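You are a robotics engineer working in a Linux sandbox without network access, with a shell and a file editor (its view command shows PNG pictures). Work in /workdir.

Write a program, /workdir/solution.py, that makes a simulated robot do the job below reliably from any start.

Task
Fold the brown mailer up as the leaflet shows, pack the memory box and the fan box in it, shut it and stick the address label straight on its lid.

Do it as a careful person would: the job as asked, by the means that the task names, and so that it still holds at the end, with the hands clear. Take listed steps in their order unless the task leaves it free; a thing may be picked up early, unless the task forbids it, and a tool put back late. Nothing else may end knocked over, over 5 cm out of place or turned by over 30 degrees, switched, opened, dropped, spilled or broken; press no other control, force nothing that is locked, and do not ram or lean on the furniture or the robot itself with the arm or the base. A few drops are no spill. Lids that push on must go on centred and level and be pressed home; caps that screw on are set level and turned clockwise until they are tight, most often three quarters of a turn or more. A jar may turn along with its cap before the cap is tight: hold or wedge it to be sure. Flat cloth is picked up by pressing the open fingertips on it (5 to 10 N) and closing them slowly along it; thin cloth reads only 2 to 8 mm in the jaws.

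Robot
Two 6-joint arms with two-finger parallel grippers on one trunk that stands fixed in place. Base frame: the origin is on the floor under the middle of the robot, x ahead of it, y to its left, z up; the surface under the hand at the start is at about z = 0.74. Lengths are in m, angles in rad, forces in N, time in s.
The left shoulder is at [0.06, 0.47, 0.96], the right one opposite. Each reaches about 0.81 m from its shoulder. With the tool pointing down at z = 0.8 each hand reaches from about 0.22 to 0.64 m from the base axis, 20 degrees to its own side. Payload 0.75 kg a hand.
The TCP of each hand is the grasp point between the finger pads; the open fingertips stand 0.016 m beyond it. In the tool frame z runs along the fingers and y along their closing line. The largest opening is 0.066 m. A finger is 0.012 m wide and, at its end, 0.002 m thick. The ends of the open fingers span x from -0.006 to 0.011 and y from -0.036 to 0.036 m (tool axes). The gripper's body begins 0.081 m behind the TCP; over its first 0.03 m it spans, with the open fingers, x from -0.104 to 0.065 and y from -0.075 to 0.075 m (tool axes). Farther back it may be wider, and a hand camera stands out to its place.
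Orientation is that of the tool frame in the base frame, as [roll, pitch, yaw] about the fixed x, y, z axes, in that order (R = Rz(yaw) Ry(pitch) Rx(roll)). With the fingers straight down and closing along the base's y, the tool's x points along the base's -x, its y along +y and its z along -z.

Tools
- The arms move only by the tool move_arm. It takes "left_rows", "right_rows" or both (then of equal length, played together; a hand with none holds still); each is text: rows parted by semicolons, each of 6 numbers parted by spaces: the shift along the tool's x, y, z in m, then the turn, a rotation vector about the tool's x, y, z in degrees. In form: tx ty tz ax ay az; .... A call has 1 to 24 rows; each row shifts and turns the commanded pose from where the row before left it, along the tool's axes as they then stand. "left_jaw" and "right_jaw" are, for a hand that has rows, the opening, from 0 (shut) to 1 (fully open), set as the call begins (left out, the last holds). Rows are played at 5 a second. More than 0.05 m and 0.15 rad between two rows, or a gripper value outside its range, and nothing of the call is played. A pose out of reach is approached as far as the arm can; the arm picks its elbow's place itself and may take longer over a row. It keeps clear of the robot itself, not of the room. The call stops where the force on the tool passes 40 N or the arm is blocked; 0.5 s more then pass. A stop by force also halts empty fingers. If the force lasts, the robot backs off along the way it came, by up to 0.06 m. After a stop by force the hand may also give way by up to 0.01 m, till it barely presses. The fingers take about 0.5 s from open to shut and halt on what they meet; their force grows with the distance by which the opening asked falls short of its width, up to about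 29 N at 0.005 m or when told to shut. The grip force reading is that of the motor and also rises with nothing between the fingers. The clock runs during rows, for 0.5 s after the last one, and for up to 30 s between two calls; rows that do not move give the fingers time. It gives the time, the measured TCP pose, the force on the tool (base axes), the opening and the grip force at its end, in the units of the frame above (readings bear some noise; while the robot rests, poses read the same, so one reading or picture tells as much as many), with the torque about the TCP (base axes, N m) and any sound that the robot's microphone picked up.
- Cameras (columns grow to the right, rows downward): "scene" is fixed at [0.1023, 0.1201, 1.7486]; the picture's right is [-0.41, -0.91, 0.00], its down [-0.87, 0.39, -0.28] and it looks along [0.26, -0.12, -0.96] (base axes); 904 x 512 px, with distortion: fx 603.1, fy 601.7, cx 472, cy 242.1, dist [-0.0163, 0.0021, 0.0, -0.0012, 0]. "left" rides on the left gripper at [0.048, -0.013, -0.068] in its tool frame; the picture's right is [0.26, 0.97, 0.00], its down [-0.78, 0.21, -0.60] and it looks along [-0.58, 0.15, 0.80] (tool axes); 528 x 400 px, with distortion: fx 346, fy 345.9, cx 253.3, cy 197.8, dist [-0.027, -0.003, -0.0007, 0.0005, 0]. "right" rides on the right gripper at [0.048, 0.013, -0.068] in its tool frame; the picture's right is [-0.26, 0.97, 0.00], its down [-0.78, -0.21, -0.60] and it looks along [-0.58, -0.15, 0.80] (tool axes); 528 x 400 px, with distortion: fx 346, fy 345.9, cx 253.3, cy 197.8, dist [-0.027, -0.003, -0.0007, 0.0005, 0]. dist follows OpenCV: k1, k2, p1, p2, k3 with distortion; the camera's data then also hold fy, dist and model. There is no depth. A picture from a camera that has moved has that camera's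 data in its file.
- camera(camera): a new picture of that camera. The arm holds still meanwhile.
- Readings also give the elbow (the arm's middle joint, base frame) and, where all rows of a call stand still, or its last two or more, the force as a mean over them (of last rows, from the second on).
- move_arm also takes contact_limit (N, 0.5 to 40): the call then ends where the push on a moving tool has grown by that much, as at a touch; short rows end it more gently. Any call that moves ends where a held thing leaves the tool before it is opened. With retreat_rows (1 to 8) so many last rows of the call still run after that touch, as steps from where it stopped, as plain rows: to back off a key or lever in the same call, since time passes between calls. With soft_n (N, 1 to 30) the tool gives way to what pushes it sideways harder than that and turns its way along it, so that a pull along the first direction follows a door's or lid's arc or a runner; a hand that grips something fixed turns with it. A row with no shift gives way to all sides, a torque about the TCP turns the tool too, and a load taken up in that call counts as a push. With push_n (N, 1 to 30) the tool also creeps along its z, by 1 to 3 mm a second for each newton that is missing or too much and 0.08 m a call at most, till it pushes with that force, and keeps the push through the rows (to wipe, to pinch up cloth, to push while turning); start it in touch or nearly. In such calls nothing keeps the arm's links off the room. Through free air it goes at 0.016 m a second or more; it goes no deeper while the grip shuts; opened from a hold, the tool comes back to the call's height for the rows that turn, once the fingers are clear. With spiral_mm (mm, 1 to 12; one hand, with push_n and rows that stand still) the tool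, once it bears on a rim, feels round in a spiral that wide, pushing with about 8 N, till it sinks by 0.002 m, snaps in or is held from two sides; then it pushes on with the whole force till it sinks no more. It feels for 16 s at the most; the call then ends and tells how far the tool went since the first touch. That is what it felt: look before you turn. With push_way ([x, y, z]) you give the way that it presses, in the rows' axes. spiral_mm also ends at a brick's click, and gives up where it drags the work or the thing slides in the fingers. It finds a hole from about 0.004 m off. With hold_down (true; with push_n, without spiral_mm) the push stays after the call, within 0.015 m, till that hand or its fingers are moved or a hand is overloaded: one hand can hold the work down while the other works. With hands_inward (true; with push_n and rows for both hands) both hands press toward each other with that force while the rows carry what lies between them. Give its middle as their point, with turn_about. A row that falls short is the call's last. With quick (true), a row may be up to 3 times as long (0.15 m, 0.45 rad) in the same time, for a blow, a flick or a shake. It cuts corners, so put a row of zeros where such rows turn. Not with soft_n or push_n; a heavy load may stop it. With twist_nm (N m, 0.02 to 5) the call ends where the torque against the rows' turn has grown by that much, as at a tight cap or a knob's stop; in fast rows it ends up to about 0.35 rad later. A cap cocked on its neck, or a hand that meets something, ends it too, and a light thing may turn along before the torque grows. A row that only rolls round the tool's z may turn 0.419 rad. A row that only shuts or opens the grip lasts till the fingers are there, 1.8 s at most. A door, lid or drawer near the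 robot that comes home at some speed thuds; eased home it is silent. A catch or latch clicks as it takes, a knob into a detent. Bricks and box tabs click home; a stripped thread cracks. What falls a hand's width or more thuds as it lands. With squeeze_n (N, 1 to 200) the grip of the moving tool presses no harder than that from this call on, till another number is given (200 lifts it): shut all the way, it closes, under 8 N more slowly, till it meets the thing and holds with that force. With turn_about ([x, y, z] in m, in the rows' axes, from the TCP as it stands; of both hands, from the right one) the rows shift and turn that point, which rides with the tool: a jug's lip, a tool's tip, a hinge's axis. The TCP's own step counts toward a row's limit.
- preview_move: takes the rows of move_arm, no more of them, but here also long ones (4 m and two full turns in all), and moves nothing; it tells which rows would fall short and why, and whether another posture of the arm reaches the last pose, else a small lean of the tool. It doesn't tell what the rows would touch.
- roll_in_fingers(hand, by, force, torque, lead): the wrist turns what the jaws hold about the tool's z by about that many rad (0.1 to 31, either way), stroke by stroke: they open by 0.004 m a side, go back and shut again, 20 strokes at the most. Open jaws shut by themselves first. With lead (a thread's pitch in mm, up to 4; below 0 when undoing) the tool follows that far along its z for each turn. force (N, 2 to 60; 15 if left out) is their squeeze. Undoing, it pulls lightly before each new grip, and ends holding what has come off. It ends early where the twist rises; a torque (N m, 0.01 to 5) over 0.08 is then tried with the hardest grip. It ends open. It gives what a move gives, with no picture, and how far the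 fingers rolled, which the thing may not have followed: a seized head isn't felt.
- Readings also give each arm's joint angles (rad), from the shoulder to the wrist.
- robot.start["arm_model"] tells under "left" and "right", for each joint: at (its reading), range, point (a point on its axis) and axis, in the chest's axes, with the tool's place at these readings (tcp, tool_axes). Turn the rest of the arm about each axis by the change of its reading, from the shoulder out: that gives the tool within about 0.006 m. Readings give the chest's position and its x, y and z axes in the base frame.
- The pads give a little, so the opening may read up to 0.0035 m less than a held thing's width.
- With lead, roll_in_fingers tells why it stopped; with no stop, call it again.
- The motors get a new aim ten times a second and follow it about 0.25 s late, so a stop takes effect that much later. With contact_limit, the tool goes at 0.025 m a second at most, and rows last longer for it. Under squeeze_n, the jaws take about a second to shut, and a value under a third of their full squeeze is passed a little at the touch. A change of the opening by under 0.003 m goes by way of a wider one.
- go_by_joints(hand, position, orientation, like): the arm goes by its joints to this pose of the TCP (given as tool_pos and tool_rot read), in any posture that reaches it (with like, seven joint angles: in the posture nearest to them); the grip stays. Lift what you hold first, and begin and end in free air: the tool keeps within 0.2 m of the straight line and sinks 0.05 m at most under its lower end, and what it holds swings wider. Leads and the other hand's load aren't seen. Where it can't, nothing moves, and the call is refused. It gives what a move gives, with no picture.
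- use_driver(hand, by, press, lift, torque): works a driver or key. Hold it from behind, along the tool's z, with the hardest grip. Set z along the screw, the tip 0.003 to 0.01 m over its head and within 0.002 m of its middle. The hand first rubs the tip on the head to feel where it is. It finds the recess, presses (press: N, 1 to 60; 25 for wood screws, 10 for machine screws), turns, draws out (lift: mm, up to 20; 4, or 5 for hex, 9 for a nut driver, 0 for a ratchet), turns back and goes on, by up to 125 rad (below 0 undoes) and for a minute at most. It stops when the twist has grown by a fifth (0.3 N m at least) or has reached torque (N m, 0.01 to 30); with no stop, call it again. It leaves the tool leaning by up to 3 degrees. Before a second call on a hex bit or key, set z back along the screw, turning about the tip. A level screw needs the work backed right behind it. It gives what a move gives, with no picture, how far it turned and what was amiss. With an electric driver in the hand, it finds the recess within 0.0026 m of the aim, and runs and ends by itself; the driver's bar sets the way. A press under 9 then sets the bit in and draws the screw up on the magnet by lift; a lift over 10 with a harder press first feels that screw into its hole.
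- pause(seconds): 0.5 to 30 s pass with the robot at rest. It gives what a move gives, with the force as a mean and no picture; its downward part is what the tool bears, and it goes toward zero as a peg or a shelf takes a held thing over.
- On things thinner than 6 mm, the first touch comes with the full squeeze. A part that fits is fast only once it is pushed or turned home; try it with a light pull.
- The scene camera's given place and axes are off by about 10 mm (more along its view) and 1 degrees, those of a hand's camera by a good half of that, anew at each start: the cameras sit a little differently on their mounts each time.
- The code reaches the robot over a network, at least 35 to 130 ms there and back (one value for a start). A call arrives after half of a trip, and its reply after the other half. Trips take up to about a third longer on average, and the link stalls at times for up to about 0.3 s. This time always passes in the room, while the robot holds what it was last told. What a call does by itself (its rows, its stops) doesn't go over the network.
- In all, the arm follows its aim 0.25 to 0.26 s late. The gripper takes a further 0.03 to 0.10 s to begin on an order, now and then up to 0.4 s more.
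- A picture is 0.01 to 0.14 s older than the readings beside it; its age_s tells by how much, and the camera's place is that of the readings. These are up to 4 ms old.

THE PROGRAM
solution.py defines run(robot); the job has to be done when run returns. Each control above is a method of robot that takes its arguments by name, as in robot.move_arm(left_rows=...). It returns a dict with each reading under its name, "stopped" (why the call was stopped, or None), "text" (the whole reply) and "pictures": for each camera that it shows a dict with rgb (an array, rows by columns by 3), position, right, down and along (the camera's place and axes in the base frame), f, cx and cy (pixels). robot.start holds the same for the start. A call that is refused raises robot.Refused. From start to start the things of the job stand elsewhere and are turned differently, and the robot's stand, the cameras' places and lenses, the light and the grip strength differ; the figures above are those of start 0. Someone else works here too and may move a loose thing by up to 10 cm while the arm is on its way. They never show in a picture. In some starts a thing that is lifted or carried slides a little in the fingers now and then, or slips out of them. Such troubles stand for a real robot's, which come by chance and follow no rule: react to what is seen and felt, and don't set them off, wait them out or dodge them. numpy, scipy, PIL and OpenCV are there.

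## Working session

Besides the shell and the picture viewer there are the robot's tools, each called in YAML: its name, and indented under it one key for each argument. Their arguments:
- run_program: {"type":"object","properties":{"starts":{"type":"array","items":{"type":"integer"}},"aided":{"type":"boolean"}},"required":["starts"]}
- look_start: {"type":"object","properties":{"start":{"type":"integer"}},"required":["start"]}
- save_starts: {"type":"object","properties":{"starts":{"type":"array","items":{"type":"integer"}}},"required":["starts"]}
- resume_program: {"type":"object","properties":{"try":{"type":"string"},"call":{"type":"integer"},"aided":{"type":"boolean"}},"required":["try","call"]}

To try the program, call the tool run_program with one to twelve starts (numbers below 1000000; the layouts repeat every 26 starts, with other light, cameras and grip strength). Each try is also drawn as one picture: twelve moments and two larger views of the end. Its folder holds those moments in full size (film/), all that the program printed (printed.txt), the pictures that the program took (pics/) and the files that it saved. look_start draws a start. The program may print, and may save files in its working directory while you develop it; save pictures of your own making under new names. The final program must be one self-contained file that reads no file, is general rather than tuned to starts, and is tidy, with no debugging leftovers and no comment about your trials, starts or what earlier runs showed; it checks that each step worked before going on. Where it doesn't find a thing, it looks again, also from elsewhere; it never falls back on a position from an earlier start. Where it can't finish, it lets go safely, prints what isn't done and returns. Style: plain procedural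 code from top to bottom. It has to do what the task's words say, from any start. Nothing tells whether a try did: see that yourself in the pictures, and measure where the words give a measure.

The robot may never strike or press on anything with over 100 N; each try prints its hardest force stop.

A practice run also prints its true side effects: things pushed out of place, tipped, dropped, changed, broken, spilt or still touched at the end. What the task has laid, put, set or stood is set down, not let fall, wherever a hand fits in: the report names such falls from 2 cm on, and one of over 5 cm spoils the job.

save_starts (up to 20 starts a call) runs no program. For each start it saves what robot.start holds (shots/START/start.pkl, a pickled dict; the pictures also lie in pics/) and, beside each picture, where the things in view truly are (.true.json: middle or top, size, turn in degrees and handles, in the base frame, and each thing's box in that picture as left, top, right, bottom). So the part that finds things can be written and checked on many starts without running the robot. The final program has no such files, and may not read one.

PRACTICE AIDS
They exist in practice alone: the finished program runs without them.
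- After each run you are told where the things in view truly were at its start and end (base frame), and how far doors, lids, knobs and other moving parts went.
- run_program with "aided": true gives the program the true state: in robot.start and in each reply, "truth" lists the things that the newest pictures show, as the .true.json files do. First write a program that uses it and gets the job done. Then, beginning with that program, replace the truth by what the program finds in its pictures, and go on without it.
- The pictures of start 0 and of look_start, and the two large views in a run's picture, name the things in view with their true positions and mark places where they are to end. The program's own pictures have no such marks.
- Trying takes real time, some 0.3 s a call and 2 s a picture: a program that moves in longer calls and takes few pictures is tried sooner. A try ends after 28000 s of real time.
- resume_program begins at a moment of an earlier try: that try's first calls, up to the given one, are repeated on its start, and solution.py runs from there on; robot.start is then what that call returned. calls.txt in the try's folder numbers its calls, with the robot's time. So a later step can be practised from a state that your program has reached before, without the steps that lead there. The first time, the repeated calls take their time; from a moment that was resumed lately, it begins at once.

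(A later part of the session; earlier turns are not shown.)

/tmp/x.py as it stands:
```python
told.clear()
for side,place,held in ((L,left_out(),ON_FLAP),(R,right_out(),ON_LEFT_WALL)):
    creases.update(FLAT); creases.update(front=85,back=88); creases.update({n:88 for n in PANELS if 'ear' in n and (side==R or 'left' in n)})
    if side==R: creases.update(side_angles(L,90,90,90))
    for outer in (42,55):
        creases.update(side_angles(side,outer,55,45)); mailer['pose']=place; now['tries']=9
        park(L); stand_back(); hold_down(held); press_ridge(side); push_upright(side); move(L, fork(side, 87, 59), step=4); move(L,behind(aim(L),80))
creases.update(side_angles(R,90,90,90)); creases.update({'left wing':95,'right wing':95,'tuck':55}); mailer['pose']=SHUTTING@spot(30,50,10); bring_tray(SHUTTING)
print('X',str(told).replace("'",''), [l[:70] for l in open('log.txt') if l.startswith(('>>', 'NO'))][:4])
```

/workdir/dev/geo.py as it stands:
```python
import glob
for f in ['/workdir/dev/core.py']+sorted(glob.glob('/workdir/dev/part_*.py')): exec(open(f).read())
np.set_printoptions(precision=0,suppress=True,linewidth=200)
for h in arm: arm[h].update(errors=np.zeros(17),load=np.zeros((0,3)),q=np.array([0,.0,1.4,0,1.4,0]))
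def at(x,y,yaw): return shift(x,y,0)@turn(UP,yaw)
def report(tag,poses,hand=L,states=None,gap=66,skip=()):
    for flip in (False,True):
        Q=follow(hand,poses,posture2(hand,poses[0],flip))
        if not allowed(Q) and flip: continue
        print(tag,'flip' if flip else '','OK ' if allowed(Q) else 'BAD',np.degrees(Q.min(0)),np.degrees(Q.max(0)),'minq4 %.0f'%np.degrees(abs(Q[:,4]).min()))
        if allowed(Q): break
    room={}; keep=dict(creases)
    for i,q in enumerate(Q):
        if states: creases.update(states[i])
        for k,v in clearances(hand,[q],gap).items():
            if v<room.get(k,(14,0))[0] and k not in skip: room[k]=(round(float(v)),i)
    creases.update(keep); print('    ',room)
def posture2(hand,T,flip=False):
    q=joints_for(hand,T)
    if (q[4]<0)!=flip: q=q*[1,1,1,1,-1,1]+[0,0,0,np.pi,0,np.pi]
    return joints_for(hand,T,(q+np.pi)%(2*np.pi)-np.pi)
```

```bash
cd /workdir; cat dev/part_3see.py
```

```text
# ---------------------------------------------------------------- seeing

def project(view, T, points):
    p = apply(T, points)
    return p[:, :2] / np.maximum(p[:, 2:], 8) @ view['lens'][:2, :2] + view['lens'][:2, 2]


def fill(image, pixels, value):
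    cv2.fillConvexPoly(image, cv2.convexHull(np.int32(np.rint(16 * pixels))), value, shift=4)


def camera(view, errors=None):
    return true_pose(view['hand'], view['q'], errors) @ mount(view['hand'], errors)


def develop(hand, picture):
    """A picture as warmth (red over blue) and whiteness, both as logarithms, and where no arm hides it."""
    lens = np.array([[picture['f'], 0, picture['cx']], [0, picture['fy'], picture['cy']], [0, 0, 1]])
    rgb = cv2.undistort(np.float32(picture['rgb']), lens, np.array(picture['dist'], float))
    red, _, blue = cv2.split(np.log(cv2.GaussianBlur(rgb, (0, 0), 0.7) + 2))
    view = {'hand': hand, 'lens': lens, 'colour': np.dstack([red - blue, np.minimum(red, blue)]),
            'q': backward(hand, stated_pose(picture) @ inv(arm[hand]['mount']), read_joints(hand))}
    view['brown'] = view['colour'] @ np.float32([1, 0.15])
    seen = np.ones(red.shape, np.uint8)
    for sign in (1, -1):
        fill(seen, project(view, inv(mount(hand)), (FINGER + (0, width(hand) / 2, 0)) * (1, sign, 1)), 0)
    other = apply(inv(camera(view)), arm_points(OTHER[hand], read_joints(OTHER[hand]), width(OTHER[hand])))
    for pixel, depth in zip(project(view, np.eye(4), other), other[:, 2]):
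        if depth > 30:
            cv2.circle(seen, (int(pixel[0]), int(pixel[1])), int(12 * lens[0, 0] / depth), 0, -1)
    margin = 21 if 'brown' in mailer else 41
    view['seen'] = np.float32(cv2.erode(seen, np.ones((margin, margin), np.uint8)))
    return view


TABLE_HALF = (255, 480)

# How things look from above: the height of their top, the likeness that counts as finding them,
# and patches with their warmth and whiteness over those of the table.
LOOKS = {
    'blank': (3, 0, [(outline, 0.5, 0) for *_, outline in PANELS.values()]),
    'table': (0, 0.2, [(oblong(-255, 255, -480, 480), -0.3, 0)]),
    'leaflet': (0, 0.3, [(oblong(-210, 210, 0, 70), 0, 0.4)]),
    'memory box': (17, 0.45, [(oblong(-70, 70, -10, 23), -1.4, -1.2), (oblong(-70, 70, -23, -10), 0, 0.3),
                              (oblong(-62, 26, 1, 12), -0.7, -0.4)]),
    'fan box': (22, 0.47, [(oblong(-47.5, -35, -26, 26), 1.8, -1.5), (oblong(-35, 47.5, -26, 26), 0.1, 0.6)]),
    'feeder': (75, 0.55, [(oblong(-38, 38, -57, 57), 0, 0.7), (oblong(-26, 26, -46, -24), 0, 0.3)]),
    'label': (0, 0.4, [(oblong(-38, 38, -57, 57), -0.5, 0.7), (oblong(-26, 26, -46, -24), -0.5, 0.3)])}


def contrast(colour, seen):
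    def blur(image):
        return cv2.GaussianBlur(image, (0, 0), 2.5)

    seen = np.dstack([seen, seen])
    return np.tanh((colour - blur(colour * seen) / (blur(seen) + 1e-4)) * np.float32([4, 6])) * seen


def match(views, name, near, reach, turns, cell):
    """Slides and turns a thing's look over the views, laid flat around a pose. Gives the likeness and the pose."""
    height, _, patches = LOOKS[name]
    r = int(max(np.hypot(*corner) for outline, *_ in patches for corner in outline) / cell) + 6
    n = r + np.int32(np.broadcast_to(reach, 2) / cell)
    drawing = np.zeros((10 * r + 5, 10 * r + 5, 2), np.float32)
    for outline, *colour in patches:
        fill(drawing, 5 * (np.array(outline) / cell + r) + 2, colour)
    drawing = cv2.resize(drawing, (2 * r + 1,) * 2, interpolation=cv2.INTER_AREA)
    drawing = contrast(drawing, np.ones_like(drawing[..., 0]))
    flat, count = 0, 0
    for view in views:
        warp = view['lens'] @ (inv(camera(view)) @ near @ shift(*-n * cell, height))[:3, [0, 1, 3]]
        colour, seen = (cv2.warpPerspective(view[key], warp * (cell, cell, 1), 2 * n + 1,
                                            flags=cv2.WARP_INVERSE_MAP + cv2.INTER_LINEAR) for key in ('colour', 'seen'))
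        seen = np.float32(seen > 0.99)
        flat, count = flat + contrast(colour, seen), count + seen
    flat /= np.maximum(count, 1)[..., None]
    found = []
    for angle in turns:
        turned = cv2.warpAffine(drawing, cv2.getRotationMatrix2D((r, r), -float(angle), 1), (2 * r + 1,) * 2)
        _, score, _, place = cv2.minMaxLoc(cv2.matchTemplate(flat, turned, cv2.TM_CCORR))
        found.append((score / np.linalg.norm(turned) / np.linalg.norm(drawing), *(np.array(place) + r - n) * cell, angle))
    score, *place = max(found)
    return score, near @ spot(*place)


def search(views, name, near, reach, swing=180):
    score, rough = match(views, name, near, reach, np.arange(-swing, swing + 1, 6), 3)
    return score, match(views, name, rough, 9, np.arange(-6, 6.1, 0.5), 1)[1]


def rim(outline):
    """Points along a panel's edges, with the way that leads out of it."""
    points = []
    for a, b in zip(solid(outline, 0), np.roll(solid(outline, 0), -1, 0)):
        points += [(a + t * unit(b - a), np.cross(unit(b - a), UP)) for t in np.arange(2, np.linalg.norm(b - a) - 1, 4)]
    return np.array([(p, out) for p, out in points if abs(p[0]) < 233 or not 18 < abs(p[1]) < 41]).transpose(1, 0, 2)


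RIMS = {name: rim(outline) for name, (*_, outline) in PANELS.items()}
BLANK = np.vstack([points[::3] for points, _ in RIMS.values()])


def silhouette(view, T, angles):
    mask = np.zeros_like(view['seen'])
    for name in PANELS:
        fill(mask, project(view, T @ panel(angles, name), SLABS[name]), 1)
    return mask


def sample(image, pixels, order=1):
    return map_coordinates(image, [pixels[..., 1], pixels[..., 0]], order=order)


def edges(view, T, angles, reach):
    """Pairs points on the outline of the mailer, at T in the camera's frame, with the strongest edge of card nearby."""
    mask, pairs = silhouette(view, T, angles), []
    steps = np.arange(-reach - 1.5, reach + 1.6, 0.25)
    view['sought'] = 0
    for name, (points, out) in RIMS.items():
        P = T @ panel(angles, name)
        across = (project(view, P, points + np.cross(UP, out)) - project(view, P, points)) @ [[0, -1], [1, 0]]
        across /= np.linalg.norm(across, axis=1)[:, None] + 1e-9
        across, points = np.r_[across, -across], np.r_[points, points]
        upper = ((project(view, P, points + UP) - project(view, P, points)) * across).sum(1) > 0
        points = points + 3 * UP * upper[:, None]
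        pixels = project(view, P, points)[:, None]
        free = ((sample(mask, pixels + across[:, None] * [[2.5], [5]], 0).max(1) == 0)
                & (sample(view['seen'], pixels + across[:, None] * steps[[0, -1], None], 0).min(1) > 0))
        points, across = points[free], across[free]
        lines = pixels[free] + across[:, None] * steps[:, None]
        warmth = np.minimum(sample(view['brown'], lines), mailer.get('brown', np.inf))
        drop = warmth[:, :-12] - warmth[:, 12:] + warmth[:, 3:-9] - warmth[:, 9:-3]
        good = drop.max(1) > 0.2
        pairs.append((name, points[good], across[good], lines[good, 6 + drop[good].argmax(1)]))
        view['sought'] += len(points)
    return pairs


def misfit(view, T, angles, pairs):
    return np.concatenate([((project(view, T @ panel(angles, name), points) - found) * across).sum(1)
                           for name, points, across, found in pairs])


# ---------------------------------------------------------------- choosing where to look from

dice = np.random.default_rng(0)


def gaze(hand, eye, ray, roll):
    """The hand's pose with its camera at eye and the ray in the part of the picture that the fingers leave free."""
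    C = tool(eye, roll, np.degrees(np.arccos(-unit(ray)[2])), heading(ray))
    return C @ turn((1, 0, 0), -8) @ turn((0, 1, 0), 3 * SIDE[hand]) @ inv(mount(hand))


def in_sight(hand, T, points):
    p = apply(inv(T @ mount(hand)), points)
    x, y = (p[:, :2] / np.maximum(p[:, 2:], 1)).T
    return np.mean((np.abs(x) < 0.7) & (np.abs(y) < 0.54) & ((y < -0.22 - 0.25 * SIDE[hand] * x) | (np.abs(x) < 0.27)))


def viewpoints(hand, points, distances, tilt, count):
    """Poses in free air, with their joint angles, from which most of the points can be seen."""
    target, found = (points.min(0) + points.max(0)) / 2, []
    lean, toward = tilt * dice.random(30000) ** 0.6, dice.uniform(0, 360, 30000)
    eyes = target + np.c_[sin(lean) * cos(toward), sin(lean) * sin(toward), cos(lean)] * dice.uniform(*distances, (30000, 1))
    for eye in eyes[np.linalg.norm(eyes - SHOULDER[hand], axis=1) < 660][:3000]:
        T = gaze(hand, eye, target - eye, dice.uniform(0, 360))
        q = joints_for(hand, T, np.array([0, 0, 1.4, 0, 1.4, 0]))
        if slack(q[None]) > 10 and q[4] > 0.3 and q[2] < 2.55 and abs(q[5]) < 2.7 and T[2, 3] > 120:
            found.append((in_sight(hand, T, points) + 0.2 * dice.random(), T, q))
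            if len(found) == 4 * count:
                break
    found.sort(key=lambda entry: -entry[0])
    return list(islice(((T, q) for _, T, q in found if min(clearances(hand, [q]).values()) > 30), count))


def picture(hand):
    wait(0.5)
    return develop(hand, now['robot'].camera(camera=hand)['pictures'][hand])


def view_from(hand, T):
    with suppress(Failed):
        travel(hand, T, 66)
    return picture(hand)


def view_of(hand, points, distances, tilt):
    for lean in (0, 15, 30, 45):
        options = viewpoints(hand, points, np.add(distances, (0, 2 * lean)), tilt + lean, 10)
        if options:
            return view_from(hand, min(options, key=lambda option: span(option[1], arm[hand]['q']))[0])
    raise Failed('the %s hand finds no place to look from' % hand)


# ---------------------------------------------------------------- following the mailer

def shrunk(view):
    """A view at a third of its size, with how much each pixel speaks for card. Brown beyond the table counts little."""
    card = np.clip((view['brown'] - mailer['brown'] + 0.16) / 0.07, -1, 1) * view['seen']
    card, seen = (cv2.blur(image, (3, 3))[::3, ::3].copy() for image in (card, view['seen']))
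    lens, C = view['lens'] / [[3], [3], [1]], inv(things['table']) @ camera(view)
    rays = np.dstack([*np.indices(card.shape)[::-1], np.ones_like(card)]) @ (C[:3, :3] @ np.linalg.inv(lens)).T
    hits = C[:2, 3] + C[2, 3] * rays[..., :2] / np.maximum(-rays[..., 2:], 0.01)
    card[(card > 0) & np.any(np.abs(hits) > TABLE_HALF, axis=2)] *= 0.15
    return {'card': card, 'seen': seen, 'lens': lens, 'inverse': inv(camera(view))}


def swaying():
    """The creases that give at a touch."""
    return ('lid',) if creases['left outer'] > 80 else ('back', 'front')


def state_of(x):
    return mailer['pose'] @ spot(*x[:3]), {name: creases[name] + change for name, change in zip(PANELS, x[3:])}


def changes(loose):
    return np.eye(3 + len(PANELS))[[0, 1, 2] + [3 + list(PANELS).index(name) for name in loose]] * np.r_[
        1, 1, 0.5, np.full(len(PANELS), 1.5)]


def rough_fits(views, loose, far):
    """Changes of the mailer's place and loose creases with which it covers much card in the views."""
    views, moves = [shrunk(view) for view in views], changes(dict.fromkeys([*loose, *swaying()]))
    reluctance = np.array([0.3 if name in loose else 4 for name in PANELS])

    @lru_cache(maxsize=None)
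    def overlap(*x):
        M, angles = state_of(x)
        return sum(np.vdot(silhouette(view, view['inverse'] @ M, angles), view['card'])
                   for view in views) - reluctance @ np.abs(x[3:])

    def best(options):
        return max(options, key=lambda x: overlap(*x))

    def scan(x):
        for name, change in zip(loose, moves[3:]):
            options = [x + change * k for k in range(-96, 97, 6)]
            x = best([x] + [option for option in options if -30 < state_of(option)[1][name] < 125])
        return x

    def climb(x):
        for step in (24, 12, 6, 3):
            for _ in range(8):
                last = x
                for change in step * moves:
                    x = best([x, x + change, x - change])
                if x is last:
                    break
        return x

    still = np.zeros(3 + len(PANELS))
    others = [climb(np.r_[dice.uniform(-90, 90, 2), yaw, still[3:]]) for yaw in (*range(-180, 180, 30), -10, 10) if far]
    others.sort(key=lambda x: abs(x[2]) - overlap(*x))
    return [still, scan(still), *[climb(scan(x)) for x in (climb(scan(still)), climb(still), *others[:3])]]


def fine_fit(views, loose, first):
    """Fits the mailer's outline to the edges nearby; gives the share of it that agrees, the pose and the angles."""
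    spread = np.r_[300, 300, 300, [8 if name in loose else 2 if name in (*swaying(), 'back') else 0.4 for name in PANELS]]
    x, inverses = first, [inv(camera(view)) for view in views]

    def misses(x):
        M, angles = state_of(x)
        return np.concatenate([misfit(view, C @ M, angles, found) for view, C, found in zip(views, inverses, pairs)])

    def residuals(x):
        miss = misses(x)
        return np.r_[miss / (1 + (6 * miss / reach) ** 2) ** 0.25, (x - first) / spread]

    for reach in (9, 7, 5, 3, 2):
        M, angles = state_of(x)
        pairs = [edges(view, C @ M, angles, reach) for view, C in zip(views, inverses)]
        x = least_squares(residuals, x, max_nfev=5).x
    return np.sum(np.abs(misses(x)) < 1.5) / (30 + sum(view['sought'] for view in views)), x


def track(views, loose, far=False):
    fits = [fine_fit(views, loose, np.array(x)) for x in dict.fromkeys(map(tuple, rough_fits(views, loose, far)))]
    agreement, x = max(fits, key=lambda fit: fit[0] - 0.001 * (abs(fit[1][2]) + min(np.abs(fit[1][3:]).sum(), 20)))
    return agreement, *state_of(x)


def telling_views(loose):
    """Two poses, well apart, from which changes of the mailer's place and loose creases alter its outline most."""
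    points = np.vstack([apply(placed(name), SLABS[name]) for name in PANELS])
    distance = 150 + 0.45 * np.linalg.norm(np.ptp(points, axis=0))
    options, gains, rays = viewpoints(L, points, (distance - 80, distance + 20), 45, 30), [], []
    if len(options) < 2:
        raise Failed('there is no place to look at the mailer from')
    for T, _ in options:
        masks = [silhouette(mailer['frame'], inv(T @ mount(L)) @ M, angles) * mailer['frame']['seen']
                 for M, angles in map(state_of, [np.zeros(3 + len(PANELS)), *(6 * changes(loose)), *(-56 * changes(loose)[3:])])]
        gains.append(np.array([np.abs(mask - masks[0]).sum() for mask in masks[1:]]))
        rays.append((T @ mount(L))[:3, 2])

    def worth(pair):
        i, j = pair
        way = span(arm[L]['q'], options[i][1]) + span(options[i][1], options[j][1])
        return np.log(gains[i] + gains[j] + 8).sum() + 3 * min(np.linalg.norm(rays[i] - rays[j]), 0.7) - 0.12 * way

    return [options[i][0] for i in max(permutations(range(len(options)), 2), key=worth)]


def look(*loose):
    """Brings the mailer's pose and creases up to date; the loose ones may be anywhere."""
    views = []
    for enough in (0.72, 0.62, 0.52, 0.42):
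        views = views[-2:] + [view_from(L, T) for T in telling_views(loose)]
        agreement, pose, angles = track(views, loose, len(views) > 2)
        if agreement > enough:
            mailer['pose'] = pose
            creases.update({name: angles[name] for name in (*loose, *swaying(), 'back')})
            return
        loose = list(dict.fromkeys([*loose, *swaying()]))
    raise Failed('the mailer is not seen')


@contextmanager
def attempt(*loose):
    """One try at something. If it goes wrong the hands back off. A look then tells what became of the named panels."""
    now['tries'] -= 1
    if now['tries'] < 0:
        raise Failed('it did not work in several tries')
    try:
        yield
    except Failed as trouble:
        print('Trying again:', trouble)
        back_off(L)
        if 'holding' not in now:
            back_off(R)
    if loose:
        look(*[name for name in loose if name != 'floor'])
```

```bash
cd /workdir; cat dev/data.py; cat dev/dbg.py; sed -n 372,386p runs/074_start157/calls.txt | cut -c1-200
```

```text
exec(open('/workdir/dev/geo.py').read())
import pickle,sys,time
np.set_printoptions(precision=1)
def log(*a,**k): pass
def keep(*a,**k): pass
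def xyw(T): return '(%.1f,%.1f,%.1f)' % (*T[:2, 3], heading(T[:, 0]))
def short(n): return ''.join(w[0] for w in n.split())
def records(d,kind=None):
    V={}; f=open(d+'/data.pkl','rb')
    while True:
        try: r=pickle.load(f)
        except EOFError: return
        r['views']=[V.setdefault(v['call'],v) for v in r['views']]
        if kind in (None,r['kind']): yield r
def load(r):
    for h in arm: arm[h].update(r['arm'][h])
    mailer.update(r['mailer']); creases.update(r['creases']); things.update(r['things']); out=[]
    for v in r['views']:
        now['reply']=v['reply']; rgb=cv2.imdecode(v['png'],1); out.append(dict(develop(v['hand'],dict(v['pic'],rgb=rgb)),rgb=rgb,call=v['call']))
    return out
def true_thing(r,n):
    t=r['T'][n]; return r['G']@spot(t['centre'][0]*1000,t['centre'][1]*1000,t['yaw'])
def sheet(tiles,cols,out='/tmp/a.png'):
    tiles=tiles+[0*tiles[0]]*(-len(tiles)%cols); cv2.imwrite(out,np.vstack([np.hstack(tiles[i:i+cols]) for i in range(0,len(tiles),cols)])[...,::-1])

import pickle, copy, base64, zlib, time, traceback
np.set_printoptions(precision=1, suppress=True, linewidth=250)
MOCK = False; DATA = []; OVERRIDE = False
def log(*a, **k):
    with open('log.txt', 'a') as f: print(*a, file=f, **k)
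_print = print
def print(*a, **k): return _print(*a, **k) if k or a[0] == 'FAILED' else log('>>', *a)
def fmt(v): return '(' + ','.join('%.0f' % a for a in v) + ')'
def xyw(T): return '(%.1f,%.1f,%.1f)' % (*T[:2, 3], heading(T[:, 0]))
def short(n): return ''.join(w[0] for w in n.split())
def tell(tag='', hands=(L,)):
    M = inv(mailer['pose'])
    log(f"  #{now.get('calls',0)} {tag}", *[f"{h[0]}{fmt((M @ where(h))[:3,3])}e{fmt(M[:3,:3] @ (where(h) - aim(h))[:3,3])}F{fmt(M[:3,:3] @ force(h))}w{width(h):.1f}" for h in hands], *news())
def news():
    out = []; told = now.setdefault('told', {})
    if 'T' not in now: return out
    D = inv(mailer['pose']) @ true_thing('brown mailer'); t = now['T']['brown mailer']
    if np.hypot(*D[:2, 3]) > 2.5 or abs(heading(D[:, 0])) > 1.5 or t['tilt'] > 1: out.append('M' + fmt((*D[:2, 3], heading(D[:, 0]))) + 't%d' % t['tilt'])
    for n in PANELS:
        t = now['T'].get('brown mailer ' + TRUE.get(n, n))
        if t and abs(t['now'] - told.get(n, 0)) > 3: told[n] = t['now']; out.append('%s=%.0f' % (short(n), t['now']))
    t = now['T'].get('address label')
    if t and t['centre'][1] > 0: D = inv(true_thing('brown mailer')) @ true_thing('address label'); out.append('label' + xyw(D) + 'z%.0f t%.0f' % (t['centre'][2] * 1000 - 740, t['tilt']))
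    return out
def tips(h):
    T = inv(mailer['pose']) @ where(h); return ' tips z %.1f %.1f' % tuple(apply(T, [(0, -width(h) / 2, 0), (0, width(h) / 2, 0)])[:, 2])
def snap(c): return now['robot'].camera(camera=c)
class Counted:
    def __init__(self, robot): self.robot = robot; self.start = robot.start; self.Refused = robot.Refused
    def __getattr__(self, name):
        def call(**k):
            r = getattr(self.robot, name)(**k); now['calls'] = now.get('calls', 0) + 1; now['clock'] = r.get('clock', now.get('clock'))
            for t in r.get('truth') or []: now.setdefault('T', {})[t['name']] = dict(t, at=now['calls'])
            odd = {a: str(v)[:110] for a, v in r.items() if not a.startswith(('left_', 'right_', 'chest', 'stops so', 'stopped in')) and 'allow a turn' not in a and a not in ('text', 'clock', 'pictures', 'truth') and v}
            if odd and name != 'camera': log('  !!', now['calls'], odd)
            return r
        return call
_develop = develop
def develop(hand, picture):
    v = _develop(hand, picture); v['call'] = now.get('calls'); v['pic'] = {k: x for k, x in picture.items() if k != 'rgb'}
    v['reply'] = {k: x for k, x in now['reply'].items() if k.startswith(('left_', 'right_'))}; now['shots'] = now.get('shots', 0) + 1
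    if not MOCK: v['png'] = cv2.imencode('.png', picture['rgb'])[1]
    return v
def keep(kind, views, **k):
    if MOCK: return
    with open('data.pkl', 'ab') as f:
        pickle.dump(dict(k, kind=kind, views=[{a: v[a] for a in ('hand', 'call', 'pic', 'reply', 'png')} if not v.get('kept') else {'call': v['call']} for v in views], arm=arm, T=now.get('T'), G=now.get('G'), calls=now['calls'],
                         mailer={a: b for a, b in mailer.items() if a != 'frame'}, creases=creases, things=things), f)
    for v in views: v['kept'] = True
def true_thing(n):
    t = now['T'][n]; return now.get('G', np.eye(4)) @ spot(t['centre'][0] * 1000, t['centre'][1] * 1000, t['yaw'])
def gauge():
    if 'T' not in now: return
    A, B = [], []
    for n, (_, p, out, o) in PANELS.items():
        t = now['T'].get('brown mailer ' + TRUE.get(n, n))
        if t and 'ear' not in n and 'wing' not in n: A.append((*p, 0)); B.append(np.array(t['pivot'][:2]) * 1000)
    M = true_thing('brown mailer'); x = least_squares(lambda x: (apply(M @ spot(*x), A)[:, :2] - B).ravel(), np.zeros(3)).x
    now['G'] = mailer['pose'] @ inv(M @ spot(*x)); log('gauge', xyw(inv(M @ spot(*x)) @ mailer['pose']), x)
TRUE = {'front': 'front wall', 'back': 'back wall', 'tuck': 'tuck flap'}
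for s in SIDE: TRUE.update({s + ' outer': s + ' outer wall', s + ' inner': s + ' inner wall', s + ' top': s + ' wall top', s + ' wing': s + ' lid wing'})
TNAME = {'feeder': 'address label', 'label': 'address label', 'leaflet': 'mailer leaflet'}
def seen_thing(name, score, pose, views, near=None):
    n = TNAME.get(name, name); keep('thing', views, name=name, score=score, pose=pose, near=near); t = now.get('T', {}).get(n)
    log(f"  #{now['calls']} seen", name, '%.2f' % score, xyw(pose) if near is None else 'off' + xyw(inv(near) @ pose), *(['err', xyw(inv(true_thing(n) @ shift(0, -96 * (name == 'leaflet'), 0)) @ pose), 'z%.0f t%.0f' % (t['centre'][2] * 1000 - 740, t.get('tilt', 0))] if t else []))
_track = track
def track(views, loose, far=False):
    t0 = time.process_time(); a, P, A = _track(views, loose, far); t0 = time.process_time() - t0; TA = {}; D = None
    if 'T' in now:
        TA = {n: t['now'] for n in PANELS for t in [now['T'].get('brown mailer ' + TRUE.get(n, n))] if t and t['at'] >= views[0]['call']}; M = true_thing('brown mailer'); D = inv(M) @ P
    dull = [s + p for s in SIDE for p in (' top', ' inner') if creases[s + ' top'] > 75]
    keep('track', views, loose=loose, TA=TA, found=(a, P, A))
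    bad = D is not None and (np.hypot(*D[:2, 3]) > 5 or abs(heading(D[:, 0])) > 3 or any(abs(TA[n] - A[n]) > 12 for n in TA if n not in dull) or a < .6)
    log(f"#{now['calls']} look %.2f %.1fs" % (a, t0), 'moved', xyw(inv(mailer['pose']) @ P), *(['err', xyw(D) + 't%d' % now['T']['brown mailer']['tilt']] if D is not None else []),
        *['%s=%.0f' % (short(n), A[n]) + ('/%.0f' % TA[n] if n in TA else '') for n in PANELS if n in loose or n not in dull and (abs(TA.get(n, A[n]) - A[n]) > 4 + 7 * ('ear' in n) or abs(A[n] - creases[n]) > 4)], 'BAD' * bool(bad))
    return (1, M, {**creases, **{n: A[n] for n in loose}, **TA}) if bad and OVERRIDE else (a, P, A)
_play = play
def play(joints, *a, **k):
    for h, Q in joints.items():
        for q in Q:
            if not allowed(q): log('NOT ALLOWED', h, true_pose(h, q)[:3, 3], np.degrees(q)); break
    return _play(joints, *a, **k)
_travel = travel
def travel(hand, T, *a, **k):
    try: return _travel(hand, T, *a, **k)
    except Failed as e:
        q0, q1 = arm[hand]['q'], posture(hand, T); log('NOWAY', e, np.degrees(q0).round(), np.degrees(q1).round(), [{n: round(float(v)) for n, v in clearances(hand, [q]).items() if v < 25} for q in (q0, q1)]); raise
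def mark(name):
    now.setdefault('marks', []).append(name); wait(0.5)
    pickle.dump((arm, {k: v for k, v in now.items() if k not in ('robot',)}, mailer, creases, things, obstacles), open(f'state_{name}.pkl', 'wb')); log('MARK', name, now['calls'], 'clock %.0f cpu %.0f pics' % (now['clock'], time.process_time()), now.get('shots'))
def run(robot):
    if robot.start['clock'] < 5: begin(Counted(robot))
    else:
        now.update(robot=Counted(robot), clicks=0)
        a, n, *rest = min((pickle.loads(zlib.decompress(base64.b64decode(s))) for s in STATE), key=lambda s: abs(s[1]['clock'] - robot.start['clock']))
        for h in arm: arm[h].update(a[h])
        now.update(n)
        for d, e in zip((mailer, creases, things, obstacles), rest): d.update(e)
        if 'warmth' in mailer: mailer['brown'] = np.float32(mailer['warmth'] + .15 * (4.3 if mailer.pop('warmth') > .5 else 4.7)); creases.update({k: 0. for k in creases if abs(creases[k]) < 6})
    for step, _ in STEPS:
        if step.__name__ in now.get('marks', []): continue
        now['tries'] = {'fold_left_side': 6, 'fold_right_side': 6, 'fold_front': 7, 'fold_right_wing': 4}.get(step.__name__, 10)
        try: step()
        except Exception:
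            log(''.join(traceback.format_exc().splitlines(True)[3:])[-1500:])
            if MOCK: raise
            print('FAILED', step.__name__)
            snap('scene'); return
        if step.__name__ == 'find_mailer': gauge(); log(*[arm[h]['errors'] / SPREAD for h in arm], mailer['brown'])
        mark(step.__name__)
        if step.__name__ == LAST: break
372 776.0 s move_arm
373 777.2 s move_arm
374 782.9 s pause
375 784.6 s move_arm
376 785.7 s pause
377 787.1 s move_arm
378 788.1 s move_arm
379 789.0 s go_by_joints
380 792.4 s move_arm
381 798.2 s move_arm
382 801.2 s move_arm
383 802.6 s move_arm
384 803.9 s move_arm
385 805.1 s move_arm
386 807.2 s move_arm
```

```bash
cd /workdir; cat dev/tv.py; python3 dev/tv.py 074_start157:366 074_start157:393 | cut -c1-200; cat dev/part_2travel.py
```

```text
# tv.py dir:call ... : draws the tracker's fit
import sys,glob; sys.path.insert(0,'/workdir/dev')
from data import *
tiles=[]
for a in sys.argv[1:]:
    d,c=a.split(':')
    for r in records(glob.glob('/workdir/runs/'+d)[0],'track'):
        if r['calls']!=int(c): continue
        views=load(r); TA=r['TA']; exec(open('/tmp/fix.py').read()); s,P,A=track(views,r['loose'],len(views)>2); print(s)
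        for v in views:
            im=cv2.undistort(v['rgb'],v['lens'],np.array([-0.027,-0.003,-0.0007,0.0005,0])); im=np.uint8(im*(.6+.4*v['seen'][...,None]))
            for n in PANELS: cv2.polylines(im,[np.int32(16*project(v,inv(camera(v))@P@panel(A,n),solid(PANELS[n][3],1.5)))],True,(0,255,0) if n in r['loose'] else (0,90,255),1,shift=4)
            tiles.append(im)
sheet(tiles,4 if len(tiles)>4 else 2)
0.8518518518518519
0.8298465829846583


# ---------------------------------------------------------------- keeping clear

def skin(*spans):
    grid = np.stack(np.meshgrid(*[np.linspace(a, b, (b - a) // 17 + 2) for a, b in spans]), -1).reshape(-1, 3)
    return grid[np.any([np.isin(grid[:, i], span) for i, span in enumerate(spans)], axis=0)]


FINGER = np.array([(a * (5.2 + 0.34 * d), b * (2.3 + 0.26 * d), -d)
                   for d in np.linspace(0, 77, 8) for a in (-1, 0, 1) for b in (0, 1)])
HOUSING = np.vstack([skin((-18, 12), (-75, 75), (-127, -98)), skin((25, 62), (-31, 31), (-117, -83)),
                     skin((-119, -30), (-25, 25), (-157, -112)), skin((-33, 27), (-40, 40), (-240, -127))])
TUBE = solid(oblong(-22, 22, -25, 25), *range(-300, 1, 20))
PLATFORM_EDGE, PLATFORM_TOP = 175, 93


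def arm_points(hand, q, gap):
    T = true_pose(hand, q)
    finger = FINGER + (0, gap / 2, 0)
    wrist = apply(T, (0, 0, -HAND - TIP[2, 3]))
    fore = about_z(SIDE[hand] * q[0]) @ about_y(q[1] + q[2])
    return np.vstack([apply(T, np.vstack([finger, finger * (1, -1, 1), HOUSING, arm[hand]['load']])), wrist + TUBE @ fore.T])


def hull(points):
    return np.unique(ConvexHull(points).equations.round(5), axis=0)


def outside(points, planes):
    """How far points lie outside a convex body."""
    return (planes[:, :3] @ points.T + planes[:, 3:]).max(0)


BODIES = {name: hull(slab) for name, slab in SLABS.items()}

# Until they are found, the hands keep out of all the room where these can be; beyond the table's left end they stay high.
obstacles = {'leaflet': hull(np.r_[solid(oblong(460, 900, -420, 200), 0), solid(oblong(595, 900, -420, 200), 270)]),
             'wall': hull(solid(oblong(690, 1000, -900, 900), -100, 900)),
             'beyond': hull(solid(oblong(380, 900, 600, 900), 0, 120))}


def off_own_arm(hand, q, points):
    """How far a hand stays from its arm's base and upper link."""
    points = points[:-len(TUBE)] - SHOULDER[hand]
    link = (about_z(SIDE[hand] * q[0]) @ about_y(q[1]))[:, 2]
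    return min(np.linalg.norm(points - np.outer(np.clip(points @ link, 0, 300), link), axis=1).min() - 60,
               np.linalg.norm(np.maximum(points, (-np.inf, -np.inf, 0)), axis=1).min() - 95)


def clearances(hand, joints, gap=66):
    """The room that is left between an arm at these joint angles and each thing around it."""
    shapes = [arm_points(hand, q, gap) for q in joints]
    points = np.vstack(shapes)
    other = cKDTree(arm_points(OTHER[hand], arm[OTHER[hand]]['q'], 66))
    room = {'table': points[:, 2].min(),
            'platform': np.hypot(np.maximum(points[:, 0] - PLATFORM_EDGE, 0),
                                 np.maximum(points[:, 2] - PLATFORM_TOP, 0)).min() - 12,
            'own arm': min(off_own_arm(hand, q, shape) for q, shape in zip(joints, shapes)),
            'other arm': other.query(points[::3], distance_upper_bound=70)[0].min() - 35}
    points = points[points[:, 2] < max(300, room['table'] + 1)]
    for name, planes in obstacles.items():
        room[name] = outside(points, planes).min()
    for name, planes in BODIES.items():
        room[name] = outside(points, planes @ inv(placed(name))).min() + 1.5
    return room


def ease(hand, poses, gap=66, touched=()):
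    """The least of all margins, in degrees or mm, with which a hand goes through these poses."""
    joints = follow(hand, poses, posture(hand, *poses))
    if slack(joints) < 0:
        return slack(joints) - 100
    rooms = clearances(hand, joints, gap)
    return min(slack(joints), 3 * rooms.pop('table') + 25, *(rooms[name] for name in rooms if name not in touched))


def span(first, last):
    return np.abs((last - first) * [4, 4, 3, 2, 2, 1]).max()


def squared(waypoints):
    """The same way, but the wrist bends through straight while the other joints stand still."""
    way = [waypoints[0]]
    for a, b in zip(waypoints, waypoints[1:]):
        if a[4] * b[4] < 0:
            straight = a + (b - a) * a[4] / (a[4] - b[4])
            way += [straight + np.eye(6)[4] * 0.2 * np.sign(q[4]) for q in (a, b)]
        if span(a, b) > 1e-3 or len(way) == 1:
            way.append(b)
    return way


def clear_way(hand, waypoints, margin):
    waypoints = squared(waypoints)
    joints = np.vstack([np.linspace(a, b, int(span(a, b) / 0.1) + 2) for a, b in zip(waypoints, waypoints[1:])])
    return allowed(joints) and all(room >= margin[name] for part in (joints[::4], joints)
                                   for name, room in clearances(hand, part).items())


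def ways_out(hand, q):
    """Chains of joint angles that lead from a pose back along the fingers, then up and toward the shoulder."""
    chains = []
    for back in (0, 70):
        P = true_pose(hand, q) @ shift(0, 0, -back)
        for height, draw in [(0, 0)] + [(h, d) for h in (70, 130, 200, 280, 340) for d in (0, 0.2, 0.4)]:
            if draw or height == 0 or height > P[2, 3]:
                over = make(draw * (SHOULDER[hand] - P[:3, 3]) * (1, 1, 0) + max(0, height - P[2, 3]) * UP) @ P
                chain = np.clip(follow(hand, [P, over], q), LOW + 0.05, HIGH - 0.05)
                if chain[:, 2].min() > min(q[2] - 0.03, 1):
                    chains.append([q, *chain])
    return chains


def find_way(hand, start, goal, wanted=18):
    """Waypoints that keep the wanted room; where there are none, less will do, and at last the hand may brush the card."""
    margin = {name: min(wanted if name in PANELS else abs(wanted), room - 3)
              for name, room in clearances(hand, [start, goal]).items()}
    chains = ways_out(hand, start), ways_out(hand, goal)
    is_clear = lru_cache(maxsize=None)(lambda end, i: clear_way(hand, chains[end][i], margin))
    ways = sorted(((a + b[::-1], i, j) for i, a in enumerate(chains[0]) for j, b in enumerate(chains[1])),
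                  key=lambda way: sum(map(span, way[0], way[0][1:])))
    open_ways = []
    for way, i, j in ways:
        if is_clear(0, i) and is_clear(1, j):
            open_ways.append(way)
            if (len(open_ways) < 60 or len(open_ways) % 7 == 0) and clear_way(hand, way[2:4], margin):
                return way
    for way in open_ways[::5]:
        for lean in (-0.3, -0.7):
            high = [np.r_[q[0], lean, 1.7, q[3:]] for q in way[2:4]]
            if clear_way(hand, [way[2], *high, way[3]], margin):
                return way[:3] + high + way[3:]
    if wanted > (0 if min(clearances(hand, [goal]).values()) > 25 else 6):
        return find_way(hand, start, goal, wanted - 12)
    raise Failed('the %s hand finds no free way' % hand)


def travel(hand, T, jaw=None, ahead=()):
    """Brings a hand through free air to a pose, over or around what stands in the way."""
    if not arm[hand]['exact']:
        reset(hand, arm[hand]['q'])
    goal = posture(hand, T, *ahead)
    for _ in range(3):
        way = squared(find_way(hand, arm[hand]['q'], goal))
        for _, (first, *rest) in groupby(way, lambda q: q[4] > 0):
            if first is not way[0]:
                reset(hand, first)
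            play({hand: np.array(rest or [first])}, None if jaw is None else {hand: jaw}, {hand: 0 * UP})
        if span(arm[hand]['q'], goal) < 0.1:
            return
    raise Failed('the %s wrist does not turn over' % hand)


PARKED = {L: tool((320, 500, 230), 180), R: tool((310, -360, 200), 200)}


def park(hand):
    if span(arm[hand]['q'], posture(hand, PARKED[hand])) > 0.2:
        travel(hand, PARKED[hand])


def back_off(hand):
    """Lets go, and draws the fingers back as far as the arm allows."""
    arm[hand]['load'] = np.zeros((0, 3))
    for _ in range(2):
        with suppress(Failed):
            arm[hand]['q'] = np.clip(arm[hand]['q'], LOW + 0.02, HIGH - 0.02)
            move(hand, aim(hand), aim(hand), jaw=width(hand) + 18, press=0 * UP, squeeze_n=200)
            if apart(aim(hand), PARKED[hand]) > 30 and aim(hand)[2, 3] < 260:
                ways = [above(behind(aim(hand), back), up) for back, up in ((70, 10), (40, 30), (10, 50))]
                move(hand, max(ways, key=lambda T: min(ease(hand, [T], 66, PANELS), 3)), step=12)
            return
```

View /tmp/a.png

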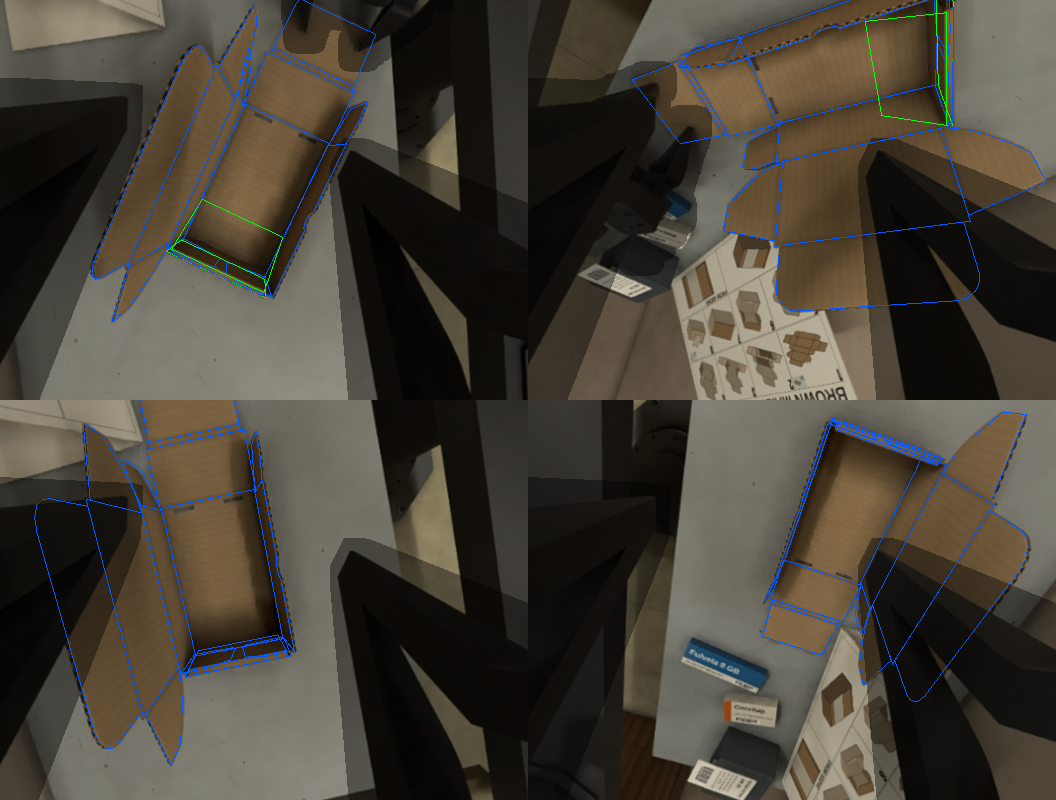

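```bash
cd /workdir; cat dev/mock.py; cat dev/m; cat dev/geo.py; cat dev/b; cat dev/mk.py
```

```text
# dry run: an ideal robot in an ideal world. mock.py start [V: draw pictures of the blank for the calibration] 
import sys, pickle, json, runpy, os, time, inspect, numpy as np, cv2
from scipy.spatial.transform import Rotation as Rot
s = int(sys.argv[1]); VIS = 'V' in sys.argv
G = runpy.run_path('/workdir/solution.py')['run'].__globals__; globals().update({k: v for k, v in G.items() if not k.startswith('__') and k != 's'})
TT = {}
for c in ['scene', 'left', 'right']:
    for t in json.load(open(f'/workdir/shots/{s}/pics/000_{c}.true.json'))['things']: TT[t['name']] = t
tp = lambda n: spot(TT[n]['centre'][0] * 1000, TT[n]['centre'][1] * 1000, TT[n]['yaw'])
LEAF = json.load(open('/workdir/dev/leaflets.json')) if os.path.exists('/workdir/dev/leaflets.json') else {}
class Robot:
    class Refused(Exception): pass
    def __init__(self):
        self.start = pickle.load(open(f'/workdir/shots/{s}/start.pkl', 'rb')); self.r = {k: v for k, v in self.start.items() if k not in ('arm_model', 'pictures')}; self.n = 0
    def move_arm(self, **k):
        r = self.r = dict(self.r)
        for h in ('left', 'right'):
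            if h + '_rows' not in k: continue
            T = make(np.array(r[h + '_tool_pos']) * 1000 - [0, 0, 740], Rot.from_euler('xyz', r[h + '_tool_rot']).as_matrix()); q = np.delete(r[h + '_joint angles'], 2)
            rows = k[h + '_rows'].split(';')
            for row in rows:
                v = np.array(row.split(), float); assert np.linalg.norm(v[:3]) < .05 and np.linalg.norm(v[3:]) < 8.59, v
                T = T @ make(v[:3] * 1000, spin(np.radians(v[3:]))); q0 = q; q = backward(h, T, q)
                if abs(q - q0).max() > .45: print('JUMP', h, np.degrees(q0).round(), np.degrees(q).round())
            r[h + '_tool_pos'] = list((T[:3, 3] + [0, 0, 740]) / 1000); r[h + '_tool_rot'] = list(Rot.from_matrix(T[:3, :3]).as_euler('xyz')); r[h + '_joint angles'] = list(np.insert(q, 2, 0))
            if h + '_jaw' in k: r[h + '_width'] = max(k[h + '_jaw'] * .066, now.get('thick', 0) / 1000)
        r['clock'] += .5 + .2 * len(rows); r['heard'] = 'click, click' if k.get('squeeze_n') == 15 else None
        return r
    def go_by_joints(self, hand, position, orientation, like):
        if 'W' in sys.argv and like[5] * self.r[hand + '_joint angles'][5] < 0: told['flip'] = told.get('flip', '') + ' %s%.0f' % (inspect.stack()[5].function[:7], np.degrees(like[3]))
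        r = self.r = dict(self.r); r[hand + '_tool_pos'] = position; r[hand + '_tool_rot'] = orientation; r[hand + '_joint angles'] = like; return r
    def pause(self, seconds): self.r['clock'] += seconds; return self.r
    def camera(self, camera):
        self.n += 1; h = camera; p = dict(self.start['pictures'][h]); C = read_pose(h) @ arm[h]['mount']
        p.update(position=(C[:3, 3] + [0, 0, 740]) / 1000, right=C[:3, 0], down=C[:3, 1], along=C[:3, 2], dist=np.zeros(5))
        if VIS:
            v = G['_develop'](h, p); m = silhouette(v, inv(G['camera'](v, ERR[h])) @ tp('brown mailer'), FLAT)[..., None]; p['rgb'] = np.uint8(m * (160, 130, 100) + (1 - m) * 120)
        return dict(pictures={h: p})
ERR = {h: np.random.default_rng(s + len(h)).normal(size=17) * SPREAD for h in arm}
print = _print
os.makedirs(f'/tmp/m{s}', exist_ok=True); os.chdir(f'/tmp/m{s}'); open('log.txt', 'w')
r = Robot(); G['MOCK'] = True
def calibrate():
    mailer.update(pose=tp('brown mailer'), brown=1.2); park(R); park(L); v = picture(L); return [dict(v, over=tool((0, 0, 400), 0))] * 4
if not VIS: G['calibrate'] = calibrate
_match = match; G['match'] = lambda v, n, *a: (1, spot(*json.load(open('/workdir/dev/tables.json'))[str(s)], 0)) if n == 'table' else _match(v, n, *a)
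def fake_search(views, name, near, reach, swing=180):
    if name in things or name == 'label': return 1, (near if reach < 200 else things[name])
    return 1, tp(TNAME.get(name, name))
G.update(search=fake_search, find_leaflet=lambda v: (1, spot(*LEAF[str(s)])), track=lambda *a: (1, mailer['pose'], dict(creases)), where=aim, confirm=lambda *a: True, in_hand=lambda *a: True)
if 'F' in sys.argv: G['look'] = lambda *a: None
_grip = grip
def grip(h, gap, **k): _grip(h, gap, **k); return 8
G['grip'] = grip
_play = play; told = {}
def play(joints, *a, **k):
    for h, Q in joints.items():
        gap = (a[0] or {}).get(h, width(h)) if a else width(h)
        c = {n: round(float(v)) for n, v in clearances(h, Q[::-2], gap).items() if v < (-3.6 if n == 'table' else (0 if 'P' in sys.argv else -99) if n in PANELS else -99 if n in BOXES and 'B' not in sys.argv else 3)}
        d = max(np.linalg.norm(apply(true_pose(h, q), (0, 0, -217)) - SHOULDER[h]) for q in Q)
        if d > 580: c['wrist'] = -round(d)
        if min((Q - LOW).min(), (HIGH - Q).min()) < float(os.environ.get('QM', 2.6)) / 57.3: c['q%d' % np.minimum(Q - LOW, HIGH - Q).min(0).argmin()] = round(np.degrees(min((Q - LOW).min(), (HIGH - Q).min())))
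        if 'Y' in sys.argv and h == L:
            P = np.vstack([arm_points(h, q, gap) for q in Q]); P = P[(P[:, 2] < 125) & (P[:, 0] > 400)]; c.pop('beyond', 0)
            if len(P) and P[:, 1].max() > 590: p = P[P[:, 1].argmax()].round(); c['Y'] = -float(p[1] + p[0] / 1e3 + p[2] / 1e6).__round__(6)
        if c and 'calibrate' not in [f.function for f in inspect.stack()[1:7]] and c.get('other arm', -99) < float(os.environ.get('OA', -20)):
            key = h[0] + ':' + '<'.join([f.function for f in inspect.stack()[1:9] if f.function not in ('move', 'run', '<module>', 'travel', 'until', '<lambda>', 'grip', 'settle', 'bear')][:2]); o = told.setdefault(key, {})
            for n, v in c.items(): o[n] = min(v, o.get(n, 999))
    return _play(joints, *a, **k)
G['play'] = play
_carry = carry; _drag = drag
def swept(*places):
    P = np.vstack([apply(T @ panel(creases, n), RIMS[n][0]) for T in through([mailer['pose'], *places], 10, 3) for n in PANELS])
    for n in set(SHAPES) & set(obstacles):
        d = outside(P, obstacles[n]).min()
        if d < 10 and things[n][2, 3] < 1: told.setdefault('SWEPT ' + inspect.stack()[2].function, {})[n] = round(d)
def carry(*p): swept(*p); _carry(*p)
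def drag(p): swept(p); told['drag'] = round(apart(p, mailer['pose'])); _drag(p)
_set = set_down
def set_down(h, n, hold, p): told['sets'] = told.get('sets', '') + h[0] + n[0] + '%d,%d,%.0f ' % (*p[:2, 3], heading(p[:, 0])); _set(h, n, hold, p)
if 'DY' in os.environ: _lo = left_out; G['left_out'] = lambda: _lo() @ turn(UP, float(os.environ['DY']))
G.update(carry=carry, drag=drag, set_down=set_down)
try: G['run'](r); print(s, 'mock ok', [l[:70] for l in open('log.txt') if l.startswith(('>>', 'NO'))][:4], round(r.r['clock']), 's', r.n, 'pics cpu %.0f' % time.process_time(), str(told).replace("'", ''))
except Exception as e: print(s, repr(e), str(told).replace("'", ''), list(dict.fromkeys(l[:90].strip() for l in open('log.txt') if l.startswith(('>>', 'NO'))))[:3] if isinstance(e, Failed) else open('log.txt').read()[-400:])
if 'X' in sys.argv: exec(open('/tmp/x.py').read())
#!/bin/bash
# m "<layouts>" flags
cd /workdir; L=$1; shift; [ "$L" = all ] && L=$(seq 0 25)
for s in $L; do echo $s; done | OMP_NUM_THREADS=1 OPENBLAS_NUM_THREADS=1 xargs -P2 -I{} python3 dev/mock.py {} "$@" | sed 's/mock ok \[\]//; s/ s [0-9]* pics cpu/\//' | cut -c1-420 > /tmp/mock.txt; head -54 /tmp/mock.txt
import glob
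for f in ['/workdir/dev/core.py']+sorted(glob.glob('/workdir/dev/part_*.py')): exec(open(f).read())
np.set_printoptions(precision=0,suppress=True,linewidth=200)
for h in arm: arm[h].update(errors=np.zeros(17),load=np.zeros((0,3)),q=np.array([0,.0,1.4,0,1.4,0]))
def at(x,y,yaw): return shift(x,y,0)@turn(UP,yaw)
def report(tag,poses,hand=L,states=None,gap=66,skip=()):
    for flip in (False,True):
        Q=follow(hand,poses,posture2(hand,poses[0],flip))
        if not allowed(Q) and flip: continue
        print(tag,'flip' if flip else '','OK ' if allowed(Q) else 'BAD',np.degrees(Q.min(0)),np.degrees(Q.max(0)),'minq4 %.0f'%np.degrees(abs(Q[:,4]).min()))
        if allowed(Q): break
    room={}; keep=dict(creases)
    for i,q in enumerate(Q):
        if states: creases.update(states[i])
        for k,v in clearances(hand,[q],gap).items():
            if v<room.get(k,(14,0))[0] and k not in skip: room[k]=(round(float(v)),i)
    creases.update(keep); print('    ',room)
def posture2(hand,T,flip=False):
    q=joints_for(hand,T)
    if (q[4]<0)!=flip: q=q*[1,1,1,1,-1,1]+[0,0,0,np.pi,0,np.pi]
    return joints_for(hand,T,(q+np.pi)%(2*np.pi)-np.pi)
#!/bin/bash
# b <last step|-> [rundir:mark ...]: builds solution.py for practice
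cd /workdir; cat dev/core.py dev/part_*.py dev/dbg.py > solution.py; [ -f dev/extra.py ] && cat dev/extra.py >> solution.py; echo "LAST = '$1'" >> solution.py; shift
python3 - "$@" >> solution.py <<'P'
import sys,glob,base64,zlib,pickle,os
print('STATE = []')
for a in sys.argv[1:]:
    d,m=a.split(':'); f=sorted(glob.glob(f'runs/{d}/state_{m}.pkl'),key=len)[0]; b=open(f,'rb').read(); print('STATE.append(',base64.b64encode(zlib.compress(b)),')')
    ck=pickle.loads(b)[1]['clock']; rows=[l.split() for l in open(os.path.dirname(f)+'/calls.txt')]; rows=[r for r in rows if r[0].isdigit()]
    print(f,'clock',ck,min([r for r in rows if 'pause' in ' '.join(r)],key=lambda r:abs(float(r[1])-ck))[:3],file=sys.stderr)
P
python3 -c "import ast;ast.parse(open('solution.py').read())"; date +%T
# mk.py rundir lastmark call : makes state_at<call>.pkl from the look that ended at that call
import sys; sys.path.insert(0,'/workdir/dev')
from data import *
d='/workdir/runs/'+sys.argv[1]; c=int(sys.argv[3]); a,n,m,cr,th,ob=pickle.load(open(d+'/state_%s.pkl'%sys.argv[2],'rb'))
r=[r for r in records(d,'track') if r['calls']==c][0]
n.update(reply=r['views'][-1]['reply'],calls=c,T=r['T'],clock=float([l.split() for l in open(d+'/calls.txt') if l.split()[0]==str(c)][0][1]))
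m['pose']=r['found'][1]; cr=dict(r['creases'],**{k:r['found'][2][k] for k in r['loose']})
pickle.dump((r['arm'],n,m,cr,r['things'],ob),open(d+'/state_at%d.pkl'%c,'wb')); print(n['clock'],n.get('holding'),{short(k):round(v) for k,v in cr.items()})
```

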